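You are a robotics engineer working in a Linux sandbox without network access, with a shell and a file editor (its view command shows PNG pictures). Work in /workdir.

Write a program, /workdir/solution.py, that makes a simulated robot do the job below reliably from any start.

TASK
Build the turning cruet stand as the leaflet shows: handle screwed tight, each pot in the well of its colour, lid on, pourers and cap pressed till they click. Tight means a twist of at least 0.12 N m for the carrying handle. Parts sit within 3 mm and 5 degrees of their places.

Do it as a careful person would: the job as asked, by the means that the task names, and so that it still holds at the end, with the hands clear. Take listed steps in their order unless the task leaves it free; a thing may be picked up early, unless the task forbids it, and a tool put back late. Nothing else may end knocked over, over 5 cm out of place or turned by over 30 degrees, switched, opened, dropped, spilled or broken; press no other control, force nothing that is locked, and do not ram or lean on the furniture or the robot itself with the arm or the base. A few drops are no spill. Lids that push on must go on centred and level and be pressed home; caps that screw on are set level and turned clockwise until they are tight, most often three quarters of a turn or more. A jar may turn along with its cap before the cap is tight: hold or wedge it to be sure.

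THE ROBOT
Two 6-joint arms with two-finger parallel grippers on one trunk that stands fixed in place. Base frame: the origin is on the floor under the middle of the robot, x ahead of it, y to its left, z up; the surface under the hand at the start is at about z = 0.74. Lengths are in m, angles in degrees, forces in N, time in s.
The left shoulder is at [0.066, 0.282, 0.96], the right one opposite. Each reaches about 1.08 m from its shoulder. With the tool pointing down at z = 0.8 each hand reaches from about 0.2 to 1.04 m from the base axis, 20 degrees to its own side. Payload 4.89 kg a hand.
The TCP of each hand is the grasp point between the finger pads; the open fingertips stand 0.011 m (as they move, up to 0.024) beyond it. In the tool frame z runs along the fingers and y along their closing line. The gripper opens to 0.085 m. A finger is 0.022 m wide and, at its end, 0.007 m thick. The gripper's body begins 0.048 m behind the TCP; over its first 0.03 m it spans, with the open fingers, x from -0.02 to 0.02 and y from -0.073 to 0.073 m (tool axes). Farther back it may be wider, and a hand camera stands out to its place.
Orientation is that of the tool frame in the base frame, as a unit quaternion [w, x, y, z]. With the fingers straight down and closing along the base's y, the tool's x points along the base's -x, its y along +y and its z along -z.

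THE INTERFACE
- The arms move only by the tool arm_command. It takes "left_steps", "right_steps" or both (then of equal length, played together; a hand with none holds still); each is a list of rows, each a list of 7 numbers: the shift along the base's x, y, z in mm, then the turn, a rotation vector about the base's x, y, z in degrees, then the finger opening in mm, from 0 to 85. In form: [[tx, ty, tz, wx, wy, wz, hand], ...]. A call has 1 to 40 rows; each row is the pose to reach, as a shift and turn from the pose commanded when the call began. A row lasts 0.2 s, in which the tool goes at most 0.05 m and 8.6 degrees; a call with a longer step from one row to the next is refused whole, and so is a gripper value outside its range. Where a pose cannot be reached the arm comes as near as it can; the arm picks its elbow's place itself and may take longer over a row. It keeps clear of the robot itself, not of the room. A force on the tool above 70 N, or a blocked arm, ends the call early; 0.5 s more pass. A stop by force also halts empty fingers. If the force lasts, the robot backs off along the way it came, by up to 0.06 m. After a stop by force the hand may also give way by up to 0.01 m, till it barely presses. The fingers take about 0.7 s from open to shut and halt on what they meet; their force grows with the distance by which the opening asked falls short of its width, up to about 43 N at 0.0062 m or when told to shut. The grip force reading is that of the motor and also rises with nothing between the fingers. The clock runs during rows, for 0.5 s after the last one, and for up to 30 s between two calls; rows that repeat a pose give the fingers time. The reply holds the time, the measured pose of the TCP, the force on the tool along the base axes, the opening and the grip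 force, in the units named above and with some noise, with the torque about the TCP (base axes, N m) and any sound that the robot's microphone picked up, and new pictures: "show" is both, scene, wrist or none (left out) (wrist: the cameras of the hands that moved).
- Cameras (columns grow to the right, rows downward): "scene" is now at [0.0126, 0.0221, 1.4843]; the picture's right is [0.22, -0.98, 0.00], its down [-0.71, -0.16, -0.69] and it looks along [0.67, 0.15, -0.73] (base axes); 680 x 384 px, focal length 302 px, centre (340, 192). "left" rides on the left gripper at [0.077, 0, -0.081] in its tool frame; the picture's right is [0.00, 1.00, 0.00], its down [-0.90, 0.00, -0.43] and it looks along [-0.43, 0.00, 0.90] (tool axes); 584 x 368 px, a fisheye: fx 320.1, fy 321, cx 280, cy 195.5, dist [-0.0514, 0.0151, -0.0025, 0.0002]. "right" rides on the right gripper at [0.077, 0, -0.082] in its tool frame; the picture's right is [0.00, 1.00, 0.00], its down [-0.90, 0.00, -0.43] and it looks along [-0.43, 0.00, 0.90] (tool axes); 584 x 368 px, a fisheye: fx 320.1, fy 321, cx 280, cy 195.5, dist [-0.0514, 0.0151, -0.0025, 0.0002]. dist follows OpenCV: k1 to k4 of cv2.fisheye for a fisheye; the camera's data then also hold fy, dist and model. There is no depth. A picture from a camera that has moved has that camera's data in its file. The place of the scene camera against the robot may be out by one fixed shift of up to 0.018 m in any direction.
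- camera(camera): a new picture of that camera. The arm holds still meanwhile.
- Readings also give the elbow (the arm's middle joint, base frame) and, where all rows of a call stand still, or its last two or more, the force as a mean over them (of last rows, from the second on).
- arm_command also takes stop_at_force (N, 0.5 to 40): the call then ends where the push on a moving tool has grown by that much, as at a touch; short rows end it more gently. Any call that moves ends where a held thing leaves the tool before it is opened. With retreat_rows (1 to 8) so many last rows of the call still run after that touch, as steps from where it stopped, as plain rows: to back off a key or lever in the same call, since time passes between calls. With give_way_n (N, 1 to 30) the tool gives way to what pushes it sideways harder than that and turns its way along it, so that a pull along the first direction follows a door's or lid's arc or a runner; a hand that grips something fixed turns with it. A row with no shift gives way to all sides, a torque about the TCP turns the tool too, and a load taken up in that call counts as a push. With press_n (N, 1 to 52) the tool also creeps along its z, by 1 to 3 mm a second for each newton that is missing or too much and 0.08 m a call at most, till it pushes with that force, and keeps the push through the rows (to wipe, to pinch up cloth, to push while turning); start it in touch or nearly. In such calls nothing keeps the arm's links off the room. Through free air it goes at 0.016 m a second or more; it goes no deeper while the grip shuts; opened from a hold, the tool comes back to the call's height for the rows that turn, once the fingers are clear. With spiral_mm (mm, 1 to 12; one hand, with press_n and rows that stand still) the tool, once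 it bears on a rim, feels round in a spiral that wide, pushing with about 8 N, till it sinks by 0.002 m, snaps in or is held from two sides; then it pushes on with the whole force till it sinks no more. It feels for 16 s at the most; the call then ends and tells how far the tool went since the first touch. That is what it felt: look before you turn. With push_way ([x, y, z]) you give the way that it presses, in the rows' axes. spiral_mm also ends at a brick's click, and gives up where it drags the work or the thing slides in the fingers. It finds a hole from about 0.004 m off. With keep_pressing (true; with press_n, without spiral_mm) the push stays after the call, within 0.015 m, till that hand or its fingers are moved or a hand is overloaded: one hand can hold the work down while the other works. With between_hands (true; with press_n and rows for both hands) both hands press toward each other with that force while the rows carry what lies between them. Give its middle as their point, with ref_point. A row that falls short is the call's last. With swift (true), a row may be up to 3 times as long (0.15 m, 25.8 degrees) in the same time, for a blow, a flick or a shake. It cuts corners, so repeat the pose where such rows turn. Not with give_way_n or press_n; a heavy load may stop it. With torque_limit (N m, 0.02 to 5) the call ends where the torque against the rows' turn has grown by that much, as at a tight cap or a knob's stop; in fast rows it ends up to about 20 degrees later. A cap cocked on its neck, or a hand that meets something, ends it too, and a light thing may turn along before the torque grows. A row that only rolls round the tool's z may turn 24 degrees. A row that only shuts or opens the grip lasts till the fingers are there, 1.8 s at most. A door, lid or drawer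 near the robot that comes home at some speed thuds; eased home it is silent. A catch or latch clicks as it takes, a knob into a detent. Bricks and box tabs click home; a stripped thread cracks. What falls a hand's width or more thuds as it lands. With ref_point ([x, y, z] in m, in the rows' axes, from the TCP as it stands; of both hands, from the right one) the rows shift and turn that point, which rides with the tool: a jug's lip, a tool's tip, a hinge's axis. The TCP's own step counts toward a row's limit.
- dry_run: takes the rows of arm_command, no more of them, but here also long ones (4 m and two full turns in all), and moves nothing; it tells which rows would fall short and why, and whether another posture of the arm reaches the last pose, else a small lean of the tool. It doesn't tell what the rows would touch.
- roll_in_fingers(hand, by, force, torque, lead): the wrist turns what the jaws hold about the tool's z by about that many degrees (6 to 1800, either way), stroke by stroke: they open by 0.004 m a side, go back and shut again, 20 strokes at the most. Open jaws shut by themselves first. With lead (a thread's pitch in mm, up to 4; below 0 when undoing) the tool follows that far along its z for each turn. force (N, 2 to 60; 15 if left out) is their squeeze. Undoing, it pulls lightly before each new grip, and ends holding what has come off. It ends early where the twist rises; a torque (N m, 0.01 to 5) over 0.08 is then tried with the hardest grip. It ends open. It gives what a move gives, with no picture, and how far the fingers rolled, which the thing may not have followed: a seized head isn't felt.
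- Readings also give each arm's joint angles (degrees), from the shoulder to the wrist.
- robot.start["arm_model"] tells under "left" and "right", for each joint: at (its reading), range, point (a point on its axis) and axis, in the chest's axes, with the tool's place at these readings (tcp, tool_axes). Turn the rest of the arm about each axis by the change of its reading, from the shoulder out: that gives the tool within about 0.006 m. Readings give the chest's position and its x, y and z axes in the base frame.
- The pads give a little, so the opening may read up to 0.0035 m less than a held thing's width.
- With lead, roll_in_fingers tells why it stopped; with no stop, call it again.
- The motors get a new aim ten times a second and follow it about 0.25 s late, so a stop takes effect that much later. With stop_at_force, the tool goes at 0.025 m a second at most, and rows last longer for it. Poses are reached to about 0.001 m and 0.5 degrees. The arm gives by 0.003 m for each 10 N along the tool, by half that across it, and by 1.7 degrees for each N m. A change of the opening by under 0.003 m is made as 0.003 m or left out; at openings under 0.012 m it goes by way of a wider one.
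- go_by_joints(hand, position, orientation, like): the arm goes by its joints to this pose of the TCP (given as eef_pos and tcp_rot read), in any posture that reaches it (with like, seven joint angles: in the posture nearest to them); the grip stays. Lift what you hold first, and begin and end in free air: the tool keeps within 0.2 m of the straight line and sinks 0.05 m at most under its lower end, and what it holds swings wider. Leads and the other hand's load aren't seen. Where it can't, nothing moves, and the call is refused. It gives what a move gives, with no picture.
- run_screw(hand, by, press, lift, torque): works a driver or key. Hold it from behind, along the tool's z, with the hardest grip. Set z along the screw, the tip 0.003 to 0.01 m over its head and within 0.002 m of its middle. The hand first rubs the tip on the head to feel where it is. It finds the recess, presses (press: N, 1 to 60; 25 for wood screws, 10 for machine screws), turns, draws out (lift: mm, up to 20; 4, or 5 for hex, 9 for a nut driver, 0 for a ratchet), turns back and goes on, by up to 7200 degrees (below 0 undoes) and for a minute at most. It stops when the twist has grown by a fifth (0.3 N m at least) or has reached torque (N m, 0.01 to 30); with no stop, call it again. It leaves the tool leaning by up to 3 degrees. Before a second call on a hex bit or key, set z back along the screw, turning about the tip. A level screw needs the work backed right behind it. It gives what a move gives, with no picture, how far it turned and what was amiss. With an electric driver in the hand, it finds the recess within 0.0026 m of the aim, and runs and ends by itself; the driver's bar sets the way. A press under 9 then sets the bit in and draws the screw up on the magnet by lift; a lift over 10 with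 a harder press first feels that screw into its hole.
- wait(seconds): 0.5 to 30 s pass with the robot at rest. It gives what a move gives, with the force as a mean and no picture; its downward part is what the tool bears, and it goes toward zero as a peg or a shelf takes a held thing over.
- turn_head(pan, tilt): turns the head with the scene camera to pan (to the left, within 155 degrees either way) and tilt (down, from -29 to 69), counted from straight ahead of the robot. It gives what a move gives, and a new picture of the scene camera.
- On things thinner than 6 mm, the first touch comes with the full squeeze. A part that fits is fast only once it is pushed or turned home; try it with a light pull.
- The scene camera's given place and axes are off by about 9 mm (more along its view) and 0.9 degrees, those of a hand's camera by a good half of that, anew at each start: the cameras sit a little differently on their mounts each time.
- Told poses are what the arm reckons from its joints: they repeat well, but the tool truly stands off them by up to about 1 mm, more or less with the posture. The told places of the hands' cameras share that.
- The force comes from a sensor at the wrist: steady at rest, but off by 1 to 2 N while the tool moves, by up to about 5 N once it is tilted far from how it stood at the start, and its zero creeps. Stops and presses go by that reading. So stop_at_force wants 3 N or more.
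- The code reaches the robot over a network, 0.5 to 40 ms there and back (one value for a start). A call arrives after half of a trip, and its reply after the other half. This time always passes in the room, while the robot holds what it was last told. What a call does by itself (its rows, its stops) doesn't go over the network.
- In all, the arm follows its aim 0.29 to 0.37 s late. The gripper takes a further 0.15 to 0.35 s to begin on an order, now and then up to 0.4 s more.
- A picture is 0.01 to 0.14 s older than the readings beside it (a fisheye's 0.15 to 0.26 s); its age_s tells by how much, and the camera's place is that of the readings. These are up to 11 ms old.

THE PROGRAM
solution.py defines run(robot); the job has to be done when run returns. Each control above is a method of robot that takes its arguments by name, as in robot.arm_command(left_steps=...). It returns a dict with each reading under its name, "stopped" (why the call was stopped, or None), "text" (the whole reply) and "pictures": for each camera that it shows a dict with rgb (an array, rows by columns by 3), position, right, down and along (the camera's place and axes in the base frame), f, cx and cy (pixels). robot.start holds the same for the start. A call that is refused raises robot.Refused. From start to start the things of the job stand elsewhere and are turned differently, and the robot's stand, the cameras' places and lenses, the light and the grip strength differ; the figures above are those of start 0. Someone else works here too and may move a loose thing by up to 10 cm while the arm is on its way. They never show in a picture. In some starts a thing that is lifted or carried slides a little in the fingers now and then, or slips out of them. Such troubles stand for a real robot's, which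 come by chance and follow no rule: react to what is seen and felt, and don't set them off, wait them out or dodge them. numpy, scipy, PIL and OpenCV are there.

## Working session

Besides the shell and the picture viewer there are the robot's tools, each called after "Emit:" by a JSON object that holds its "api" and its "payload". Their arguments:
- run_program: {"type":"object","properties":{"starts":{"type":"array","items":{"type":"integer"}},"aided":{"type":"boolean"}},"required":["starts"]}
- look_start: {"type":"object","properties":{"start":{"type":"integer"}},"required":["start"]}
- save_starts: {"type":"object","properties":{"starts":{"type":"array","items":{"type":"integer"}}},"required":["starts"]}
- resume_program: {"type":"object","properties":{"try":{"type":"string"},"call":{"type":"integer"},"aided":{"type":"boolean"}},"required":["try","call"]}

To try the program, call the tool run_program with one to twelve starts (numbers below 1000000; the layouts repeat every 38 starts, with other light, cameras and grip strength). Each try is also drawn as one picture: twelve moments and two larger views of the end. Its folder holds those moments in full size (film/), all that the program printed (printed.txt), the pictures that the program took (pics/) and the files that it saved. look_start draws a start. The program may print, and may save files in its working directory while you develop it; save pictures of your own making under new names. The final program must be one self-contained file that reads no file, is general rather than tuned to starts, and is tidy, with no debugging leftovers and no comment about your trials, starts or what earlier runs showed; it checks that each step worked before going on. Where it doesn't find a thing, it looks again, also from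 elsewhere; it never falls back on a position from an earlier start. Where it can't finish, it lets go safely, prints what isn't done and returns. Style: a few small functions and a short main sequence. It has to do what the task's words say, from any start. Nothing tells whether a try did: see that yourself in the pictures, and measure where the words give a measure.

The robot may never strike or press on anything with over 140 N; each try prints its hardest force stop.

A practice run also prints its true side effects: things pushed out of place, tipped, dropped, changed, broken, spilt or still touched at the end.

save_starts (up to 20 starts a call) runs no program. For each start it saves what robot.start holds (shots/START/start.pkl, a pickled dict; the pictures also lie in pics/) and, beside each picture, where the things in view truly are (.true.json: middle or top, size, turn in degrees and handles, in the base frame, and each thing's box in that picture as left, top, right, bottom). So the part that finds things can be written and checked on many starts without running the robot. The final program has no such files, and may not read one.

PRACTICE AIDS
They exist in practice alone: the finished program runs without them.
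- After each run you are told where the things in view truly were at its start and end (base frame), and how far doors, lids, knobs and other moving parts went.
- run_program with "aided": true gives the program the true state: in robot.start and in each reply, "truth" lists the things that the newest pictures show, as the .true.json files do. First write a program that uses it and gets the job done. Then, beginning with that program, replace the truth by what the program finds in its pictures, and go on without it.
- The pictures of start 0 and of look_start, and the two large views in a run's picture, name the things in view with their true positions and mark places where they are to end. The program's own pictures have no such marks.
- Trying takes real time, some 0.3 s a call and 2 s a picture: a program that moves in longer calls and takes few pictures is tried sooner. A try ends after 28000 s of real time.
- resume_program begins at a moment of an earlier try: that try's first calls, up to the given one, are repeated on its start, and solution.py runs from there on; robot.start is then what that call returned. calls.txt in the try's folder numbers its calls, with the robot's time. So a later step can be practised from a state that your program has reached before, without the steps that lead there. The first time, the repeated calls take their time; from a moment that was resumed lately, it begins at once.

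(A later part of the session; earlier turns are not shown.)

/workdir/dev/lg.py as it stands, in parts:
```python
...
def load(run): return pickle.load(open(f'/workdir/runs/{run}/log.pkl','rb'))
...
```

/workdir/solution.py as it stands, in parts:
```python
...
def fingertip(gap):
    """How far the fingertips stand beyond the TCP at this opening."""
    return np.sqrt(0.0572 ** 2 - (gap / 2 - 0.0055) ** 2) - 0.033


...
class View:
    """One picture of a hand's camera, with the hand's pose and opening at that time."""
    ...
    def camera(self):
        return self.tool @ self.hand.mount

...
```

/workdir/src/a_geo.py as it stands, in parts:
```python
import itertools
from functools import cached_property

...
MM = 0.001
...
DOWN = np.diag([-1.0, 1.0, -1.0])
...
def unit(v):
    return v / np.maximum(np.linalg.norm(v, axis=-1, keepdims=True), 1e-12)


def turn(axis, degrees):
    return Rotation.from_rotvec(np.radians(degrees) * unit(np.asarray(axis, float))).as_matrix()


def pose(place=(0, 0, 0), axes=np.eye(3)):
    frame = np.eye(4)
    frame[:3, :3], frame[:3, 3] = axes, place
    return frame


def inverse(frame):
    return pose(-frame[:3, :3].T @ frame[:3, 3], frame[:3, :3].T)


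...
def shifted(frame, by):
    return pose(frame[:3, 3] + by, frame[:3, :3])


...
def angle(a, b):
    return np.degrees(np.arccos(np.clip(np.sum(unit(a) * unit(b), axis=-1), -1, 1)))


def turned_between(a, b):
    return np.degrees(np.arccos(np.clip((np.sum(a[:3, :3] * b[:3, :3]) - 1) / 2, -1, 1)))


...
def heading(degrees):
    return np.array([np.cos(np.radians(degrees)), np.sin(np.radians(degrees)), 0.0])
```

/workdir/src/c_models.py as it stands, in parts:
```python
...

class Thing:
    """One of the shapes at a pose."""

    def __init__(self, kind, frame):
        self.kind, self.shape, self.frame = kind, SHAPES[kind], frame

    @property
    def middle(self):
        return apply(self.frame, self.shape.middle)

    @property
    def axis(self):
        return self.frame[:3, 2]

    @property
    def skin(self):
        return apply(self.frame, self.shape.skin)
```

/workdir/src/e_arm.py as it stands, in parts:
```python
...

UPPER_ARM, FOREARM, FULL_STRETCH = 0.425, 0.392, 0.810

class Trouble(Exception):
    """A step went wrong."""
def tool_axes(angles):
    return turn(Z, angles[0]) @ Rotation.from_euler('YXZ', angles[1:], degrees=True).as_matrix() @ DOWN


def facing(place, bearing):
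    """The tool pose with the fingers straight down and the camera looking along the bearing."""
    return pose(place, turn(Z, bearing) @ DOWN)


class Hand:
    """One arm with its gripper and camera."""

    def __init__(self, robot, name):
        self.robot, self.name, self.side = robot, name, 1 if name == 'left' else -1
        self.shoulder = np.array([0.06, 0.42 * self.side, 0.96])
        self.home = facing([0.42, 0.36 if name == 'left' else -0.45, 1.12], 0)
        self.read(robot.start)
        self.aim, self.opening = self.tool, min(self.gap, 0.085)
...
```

View /tmp/m.png

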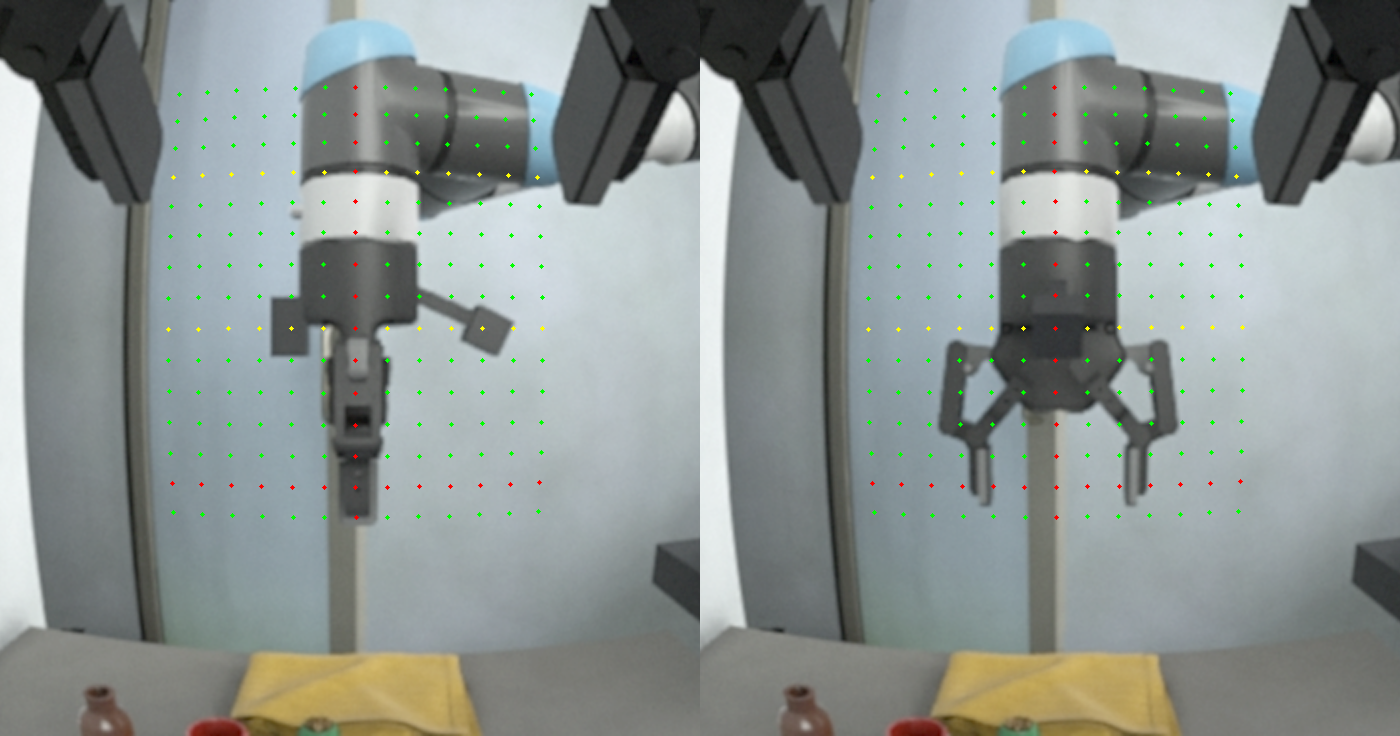

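```bash
cd /workdir && grep -v "^pre\|in hand" runs/011_start0/printed.txt | cut -c1-200 | tail -62 | grep -v "TOUCH$" | head -60; grep -h "roll\|twist" runs/008_start0/printed.txt runs/007_start0/printed.txt | cut -c1-260 | head
```

```text
  grip 44 [550.6, 412.2, 778.5]  F [3.6, -1.8, 1.0] Q [0.33, 0.5, -0.18] gap 44.4 0.0 t 474.5
  TRUE steel pourer [0.56, 0.4, 0.77] 117.0 0 [0.752, 0.788]
  TRUE steel pourer [0.573, -0.055, 0.765] 9.0 90 [0.747, 0.782]
pourer [559.1, 400.2, 752.0]
  grip 0 [558.9, 400.3, 787.2]  F [0.0, -0.2, 1.0] Q [0.06, 0.02, 0.02] gap 24.7 42.7 t 486.5
tt [728.6, 167.7, 781.9] -172.9664794787881
   off (3, 0) tool err [4.0, -0.3] bottom z 865.8 [-0.4 -0.7  2.2]
   off (2, 0) tool err [1.6, 0.1] bottom z 858.0 [-0.4 -1.4  3.7]
   off (-1.2, 0) tool err [-1.5, 0.3] bottom z 858.5 [0.5 0.4 3.4]
   off (0, 0) tool err [-0.4, 0.0] bottom z 858.4 [ 0.1 -0.5  3.6]
  press 10 [763.5, 212.0, 893.7]  F [1.0, 0.7, 10.4] Q [0.07, 0.07, 0.02] gap 24.7 42.7 t 514.5
857.9
    > heard: snap
  press 20 [765.0, 212.3, 891.9]  F [1.1, 3.5, 19.7] Q [0.14, 0.15, -0.02] gap 24.7 42.8 t 516.1
856.1
  press 30 [765.3, 212.6, 891.1]  F [1.5, 2.7, 29.2] Q [0.11, 0.09, 0.02] gap 24.7 42.7 t 517.8
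855.3
  press 40 [765.3, 212.3, 887.9]  F [-0.2, 3.0, 39.2] Q [0.2, 0.25, -0.02] gap 24.7 42.9 t 519.4
852.1
  grip 40 [766.1, 212.4, 889.1]  F [0.3, -0.1, 1.1] Q [0.02, 0.07, 0.03] gap 40.3 0.0 t 521.9
  TRUE bamboo turntable [0.728, 0.166, 0.802] -174.0 0 [0.782, 0.821]
  TRUE soy sauce cruet [0.764, 0.209, 0.828] -102.0 0 [0.789, 0.867]
  TRUE steel pourer [0.764, 0.209, 0.876] -9.0 0 [0.858, 0.894]
  TRUE steel pourer [0.573, -0.055, 0.765] 9.0 90 [0.747, 0.782]
lid [663.9, 15.3, 751.9]
  grip 0 [663.6, 14.5, 790.2]  F [-4.1, 5.3, 35.3] Q [0.24, 0.02, 0.0] gap 15.6 42.3 t 533.5
tt [728.4, 167.4, 781.8] -172.21528832352158
   off (3, 0) tool err [4.0, 0.6] bottom z 823.1 [0.9 0.6 3.1]
   off (2, 0) tool err [3.4, 0.1] bottom z 824.0 [-0.5 -0.3  2. ]
   off (0, 0) tool err [-0.4, 0.7] bottom z 823.9 [-0.1 -0.3  2.3]
  grip 30 [695.4, 123.6, 862.6]  F [-0.3, -0.3, 1.3] Q [0.06, -0.03, 0.02] gap 30.5 0.0 t 554.0
  TRUE bamboo turntable [0.729, 0.166, 0.802] -173.0 0 [0.782, 0.821]
  TRUE chilli pot [0.695, 0.123, 0.81] 70.0 0 [0.789, 0.831]
  TRUE chilli pot lid [0.696, 0.124, 0.839] -138.0 0 [0.824, 0.854]
cap [566.6, 111.1, 752.0]
  grip 0 [566.3, 110.9, 781.1]  F [-0.4, -0.7, 1.3] Q [0.11, -0.04, 0.03] gap 33.1 42.0 t 563.1
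tt [728.1, 166.8, 781.8] -172.92635989502864
   off (3, 0) tool err [3.2, -0.0] bottom z 838.9 [-1.3  0.7  2.8]
   off (2, 0) tool err [2.1, -0.1] bottom z 839.4 [ 0.2 -0.1  1.9]
   off (-1.2, 0) tool err [-0.5, 0.3] bottom z 845.2 [-0.4 -0.1  1.2]
   off (0, 0) tool err [-0.5, -0.2] bottom z 839.3 [-0.5 -0.3  2.6]
  press 10 [771.5, 132.9, 868.2]  F [0.7, -0.5, 10.6] Q [0.11, 0.02, 0.01] gap 33.1 42.0 t 592.5
838.3
  press 20 [772.2, 132.8, 867.2]  F [0.7, -1.3, 18.9] Q [0.08, -0.03, 0.02] gap 33.1 42.2 t 594.2
837.3
    > heard: snap
  press 30 [773.4, 132.1, 864.9]  F [0.4, -2.4, 28.9] Q [0.03, -0.09, 0.01] gap 33.1 42.2 t 595.8
835.0
  press 40 [773.9, 132.2, 859.9]  F [-0.8, -1.4, 37.7] Q [-0.06, -0.04, 0.03] gap 32.9 41.8 t 597.4
830.0
  grip 48 [774.2, 132.4, 861.4]  F [-0.4, -0.1, 0.8] Q [0.04, -0.02, 0.02] gap 47.5 0.0 t 600.2
  TRUE bamboo turntable [0.728, 0.167, 0.802] -172.0 0 [0.782, 0.821]
  TRUE toothpick holder [0.773, 0.134, 0.818] 139.0 0 [0.789, 0.848]
  TRUE toothpick cap [0.773, 0.134, 0.849] 128.0 0 [0.839, 0.858]
```

```bash
cd /workdir && python - <<'E'
s=open('src/e_arm.py').read()
a=s.index("class Hand:")
s=s[:a]+'''def backed(tool, by):
    return shifted(tool, -by * tool[:3, 2])


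def box_points(low, high, spacing):
    """Points on the faces of a box."""
    lines = [np.linspace(a, b, int(np.ceil((b - a) / spacing)) + 1) for a, b in zip(low, high)]
    points = np.stack(np.meshgrid(*lines), -1).reshape(-1, 3)
    return points[np.any((points == low) | (points == high), 1)]


@lru_cache
def gripper_points(*gaps):
    """Points on the gripper and its camera, in the tool frame, with the fingers at each of the openings."""
    boxes = [([-0.024, -0.045, -0.105], [0.024, 0.045, -0.046], 0.016), ([-0.04, -0.04, -0.2], [0.04, 0.04, -0.1], 0.027),
             ([0.05, -0.022, -0.125], [0.105, 0.022, -0.072], 0.016), ([-0.058, -0.022, -0.12], [-0.03, 0.022, -0.079], 0.016)]
    for gap, side in itertools.product(gaps, (1, -1)):
        tip, half = fingertip(gap), gap / 2
        for x, y, z, spacing in ((0.011, (half, half + 0.007), (tip - 0.008, tip), 0.004),
                                 (0.011, (half, half + 0.014), (tip - 0.036, tip - 0.007), 0.008),
                                 (0.02, (half, max(half + 0.032, 0.05)), (-0.095, tip - 0.04), 0.016)):
            boxes.append(([-x, min(np.multiply(y, side)), z[0]], [x, max(np.multiply(y, side)), z[1]], spacing))
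    return np.concatenate([box_points(*box) for box in boxes])


class Hand:
    """One arm with its gripper and camera, and the load that it holds (a Thing posed in the tool frame)."""

    def __init__(self, robot, name):
        self.robot, self.name, self.side = robot, name, 1 if name == 'left' else -1
        self.shoulder = np.array([0.06, 0.42 * self.side, 0.96])
        self.home = facing([0.42, 0.36 if name == 'left' else -0.45, 1.12], 0)
        self.read(robot.start)
        self.aim, self.opening, self.load, self.clicked = self.tool, WIDE_OPEN, None, False
        picture = robot.start['pictures'][name]
        axes = Rotation.from_matrix(np.transpose([picture['right'], picture['down'], picture['along']])).as_matrix()
        self.mount = inverse(self.tool) @ pose(picture['position'], axes)

    def read(self, reply):
        turned = Rotation.from_quat(np.roll(reply[self.name + '_tcp_rot'], -1))
        self.tool = pose(reply[self.name + '_eef_pos'], turned.as_matrix())
        self.gap, self.reply = reply[self.name + '_finger_gap'], reply

    def carried(self, tool=None):
        """The load as it lies in the room."""
        return Thing(self.load.kind, (self.tool if tool is None else tool) @ self.load.frame)

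    def posture(self, tool):
        """The angles (swivel, pitch, lean, roll) that bring the tool there, and the three wrist joints' places."""
        last = tool[:3, 3] - 0.242 * tool[:3, 2]
        x, y = (last - self.shoulder)[:2]
        swivel = np.degrees(np.arctan2(y, x) + self.side * np.arcsin(min(0.134 / np.hypot(x, y), 1)))
        ahead = heading(swivel)
        aside = np.array([-ahead[1], ahead[0], 0])
        local = np.array([ahead, aside, Z]) @ tool[:3, :3] @ DOWN
        pitch = np.arctan2(local[0, 2], local[2, 2])
        middle = last - 0.1 * (np.cos(pitch) * ahead - np.sin(pitch) * Z)
        rest = np.degrees([pitch, -np.arcsin(np.clip(local[1, 2], -1, 1)), np.arctan2(local[1, 0], local[1, 1])])
        return np.array([swivel, *rest]), np.array([middle + 0.134 * self.side * aside, middle, last])

    def stretch(self, tool):
        return np.linalg.norm(self.posture(tool)[1][0] - self.shoulder)

    def strain(self, tool):
        """How awkward the pose is for the arm; infinite where it can't be reached."""
        (_, pitch, lean, roll), wrist = self.posture(tool)
        stretch = np.linalg.norm(wrist[0] - self.shoulder)
        if stretch > FULL_STRETCH - 0.002 or abs(roll) > 165 or abs(lean) > 65 or wrist[:, 0].min() < 0.2:
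            return np.inf
        return 0.02 * abs(roll) + 0.1 * abs(lean) + 400 * max(stretch - 0.785, 0) + 300 * max(0.26 - wrist[:, 0].min(), 0)

    def arm_points(self, tool):
        """Points on the wrist and the forearm."""
        wrist = self.posture(tool)[1]
        span = wrist[0] - self.shoulder
        along = min((span @ span + UPPER_ARM ** 2 - FOREARM ** 2) / (2 * np.linalg.norm(span)), UPPER_ARM)
        elbow = self.shoulder + along * unit(span) + np.sqrt(UPPER_ARM ** 2 - along ** 2) * unit(Z - span * span[2] / (span @ span))
        centres = np.r_[np.linspace(wrist[0], elbow, 6), [wrist[:2].mean(0)], wrist[1:]]
        return (centres[:, None] + 0.065 * UNDERSIDE).reshape(-1, 3)

    def within_reach(self, tool):
        """The pose, drawn toward the shoulder if it's too far away."""
        while (excess := self.stretch(tool) - FULL_STRETCH) > 0:
            tool = shifted(tool, (excess + MM) * unit((self.shoulder - tool[:3, 3]) * [1, 1, 0]))
        return tool

    def line(self, start, goal, step=0.04):
        """Poses along a straight way, on which the wrist never winds past its limits."""
        first, last = self.posture(start)[0], self.posture(goal)[0]
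        shift, change = goal[:3, 3] - start[:3, 3], last - first
        count = int(max(np.linalg.norm(shift) / step, (abs(change[0] + change[3]) + np.abs(change[1:3]).sum()) / 7.5)) + 1
        while True:
            way = [start] + [self.within_reach(pose(start[:3, 3] + t * shift, tool_axes(first + t * change)))
                             for t in np.linspace(0, 1, count + 1)[1:]]
            if all(turned_between(a, b) < 8 and np.linalg.norm((a - b)[:3, 3]) < 0.048 for a, b in zip(way, way[1:])):
                return way[1:]
            count += 1

    def rows(self, way):
        turns = Rotation.from_matrix([tool[:3, :3] @ self.aim[:3, :3].T for tool in way]).as_rotvec(degrees=True)
        rows = np.c_[[(tool - self.aim)[:3, 3] / MM for tool in way], turns, [self.opening / MM] * len(way)]
        return {self.name + '_steps': rows.tolist()}

    def can_reach(self, *goals):
        """Whether the robot itself finds that the arm gets to each of the goals in turn."""
        way = [tool for start, goal in zip((self.aim, *goals), goals) for tool in self.line(start, goal)[::-4][::-1]]
        return 'fall short' not in self.robot.dry_run(**self.rows(way[:40]))['text']

    def follow(self, way, **options):
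        """Goes through the poses; returns why the arm stopped early, if it did."""
        for part in (way[i:i + 40] for i in range(0, len(way), 40)):
            self.read(self.robot.arm_command(**self.rows(part), **options))
            self.clicked |= any(sound in self.reply['text'] for sound in ('snap', 'click'))
            self.aim = self.tool if self.reply['stopped'] or 'press_n' in options else part[-1]
            if self.load and self.gap < HOLDS[self.load.kind].width - 0.005:
                raise Trouble(f'the {self.load.kind} slipped out of the fingers')
            if self.reply['stopped']:
                return self.reply['stopped']

    def move(self, *goals, step=0.04):
        """Goes to each goal in turn and comes to rest."""
        way = [self.aim]
        for goal in goals:
            way += self.line(way[-1], goal, step) + [self.within_reach(goal)]
        stopped = self.follow(way[1:] + way[-1:])
        if stopped or np.linalg.norm((self.tool - self.aim)[:3, 3]) > 0.004:
            self.aim = self.tool
            raise Trouble(f'the {self.name} arm did not get there: {stopped or "it fell short"}')

    def feel(self, goal, force, step):
        """Goes slowly toward the goal; tells whether it touched something on the way."""
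        return bool(self.follow(self.line(self.aim, goal, step) + [goal], stop_at_force=force))

    def set_fingers(self, opening):
        self.opening = opening
        self.follow([self.aim] * 2)

    def look(self):
        return View(self.robot.camera(camera=self.name)['pictures'][self.name], self)
'''
s=s.replace("UPPER_ARM, FOREARM, FULL_STRETCH = 0.425, 0.392, 0.810","""UPPER_ARM, FOREARM, FULL_STRETCH, WIDE_OPEN = 0.425, 0.392, 0.810, 0.085
UNDERSIDE = np.array([np.cos(dip) * heading(bearing) - np.sin(dip) * Z
                      for dip, step in ((0, 30), (0.6, 36), (1.15, 60)) for bearing in range(0, 360, step)])""")
open('src/e_arm.py','w').write(s)

s=open('src/a_geo.py').read()
s=s.replace("from functools import cached_property","from collections import namedtuple\nfrom functools import cached_property, lru_cache")
open('src/a_geo.py','w').write(s)

s=open('src/c_models.py').read()
s=s.replace('''

class Thing:''','''
# Where the fingers take a part: its width there, the heights of the grip and of the two ends of the straight wall,
# and how far at most the fingertips pass the grip's middle.
Hold = namedtuple('Hold', 'width height low high bite')
HOLDS = {kind: Hold(*np.array(sizes) * MM) for kind, sizes in {
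    'foot': (11.8, 56, 20, 68, 12), 'ring': (52, 6, 0, 10, 3.5), 'turntable': (32, 29, 6, 37, 8), 'handle': (30, 70, 61, 80, 9),
    'holder': (32, 40, 1, 49, 9), 'pot': (48, 33, 2, 40, 7), 'soy': (44, 42, 2, 50, 10), 'vinegar': (44, 42, 2, 50, 10),
    'pourer': (25, 15, 9, 19, 4), 'lid': (16, 23.5, 16, 27, 5), 'cap': (34, 10, 0, 17, 5)}.items()}

# In the leaflet's order: what each part goes on, how high above that one's underside it ends up,
# and how far above its seat it first meets it.
Seat = namedtuple('Seat', 'host height depth')
SEATS = {name: Seat(host, height * MM, depth * MM) for name, (host, height, depth) in {
    'ring': ('foot', 20, 61), 'turntable': ('foot', 30, 51), 'handle': ('foot', 75, 6),
    'holder': ('turntable', 7, 9.6), 'pot': ('turntable', 7, 9.6), 'vinegar': ('turntable', 7, 9.6), 'soy': ('turntable', 7, 9.6),
    'pourer': ('vinegar', 69, 9), 'pourer 2': ('soy', 69, 9), 'lid': ('pot', 35, 7), 'cap': ('holder', 50, 9)}.items()}
THREAD_LENGTH, THREAD_PITCH = 0.005, 1.25

# The tilt at which a part can lie on its side.
LYING = {'soy': 90, 'vinegar': 90, 'holder': 90, 'pot': 90, 'cap': 90, 'pourer': 90, 'handle': 84.5}


class Thing:''')
s=s.replace('''    @property
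    def axis(self):
        return self.frame[:3, 2]
''','''    @property
    def axis(self):
        return self.frame[:3, 2]

    @property
    def tilt(self):
        return angle(self.axis, Z)
''')
open('src/c_models.py','w').write(s)
E
grep -n "LYING" src/f_find.py | head -3; grep -o "pick('lid'.\{30\}" runs/011_start0/solution.py
```

```text
8:LYING = {'soy': 90, 'vinegar': 90, 'holder': 90, 'pot': 90, 'cap': 90, 'pourer': 90, 'handle': 84.5}
124:        if kind in LYING:
125:            stances.append((shape.radius, (90, 115) if kind == 'pourer' else (LYING[kind],)))
pick('lid',(.664,.015),.042,30); G,h=ove
```

```bash
cd /workdir && grep -n "53[0-9]\.[0-9]\|52[5-9]\.[0-9]" runs/011_start0/calls.txt | cut -c1-420; grep -n -B3 -A3 "^lid" runs/011_start0/printed.txt | cut -c1-250
```

```text
253:253 528.0 s arm_command
254:254 529.9 s arm_command
255:255 529.9 s camera
256:256 532.1 s arm_command
257:257 533.5 s arm_command
258:258 535.5 s arm_command
259:259 538.0 s arm_command
260:260 539.6 s arm_command
261:261 539.6 s camera
49-  TRUE soy sauce cruet [0.764, 0.209, 0.828] -102.0 0 [0.789, 0.867]
50-  TRUE steel pourer [0.764, 0.209, 0.876] -9.0 0 [0.858, 0.894]
51-  TRUE steel pourer [0.573, -0.055, 0.765] 9.0 90 [0.747, 0.782]
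52:lid [663.9, 15.3, 751.9]
53-  grip 0 [663.6, 14.5, 790.2]  F [-4.1, 5.3, 35.3] Q [0.24, 0.02, 0.0] gap 15.6 42.3 t 533.5
54-  in hand lid [-0.1, 0.8, 38.7] [-0.022 -0.005 -1.   ] expected [0.6, 0.9, 38.3]
55-tt [728.4, 167.4, 781.8] -172.21528832352158
```

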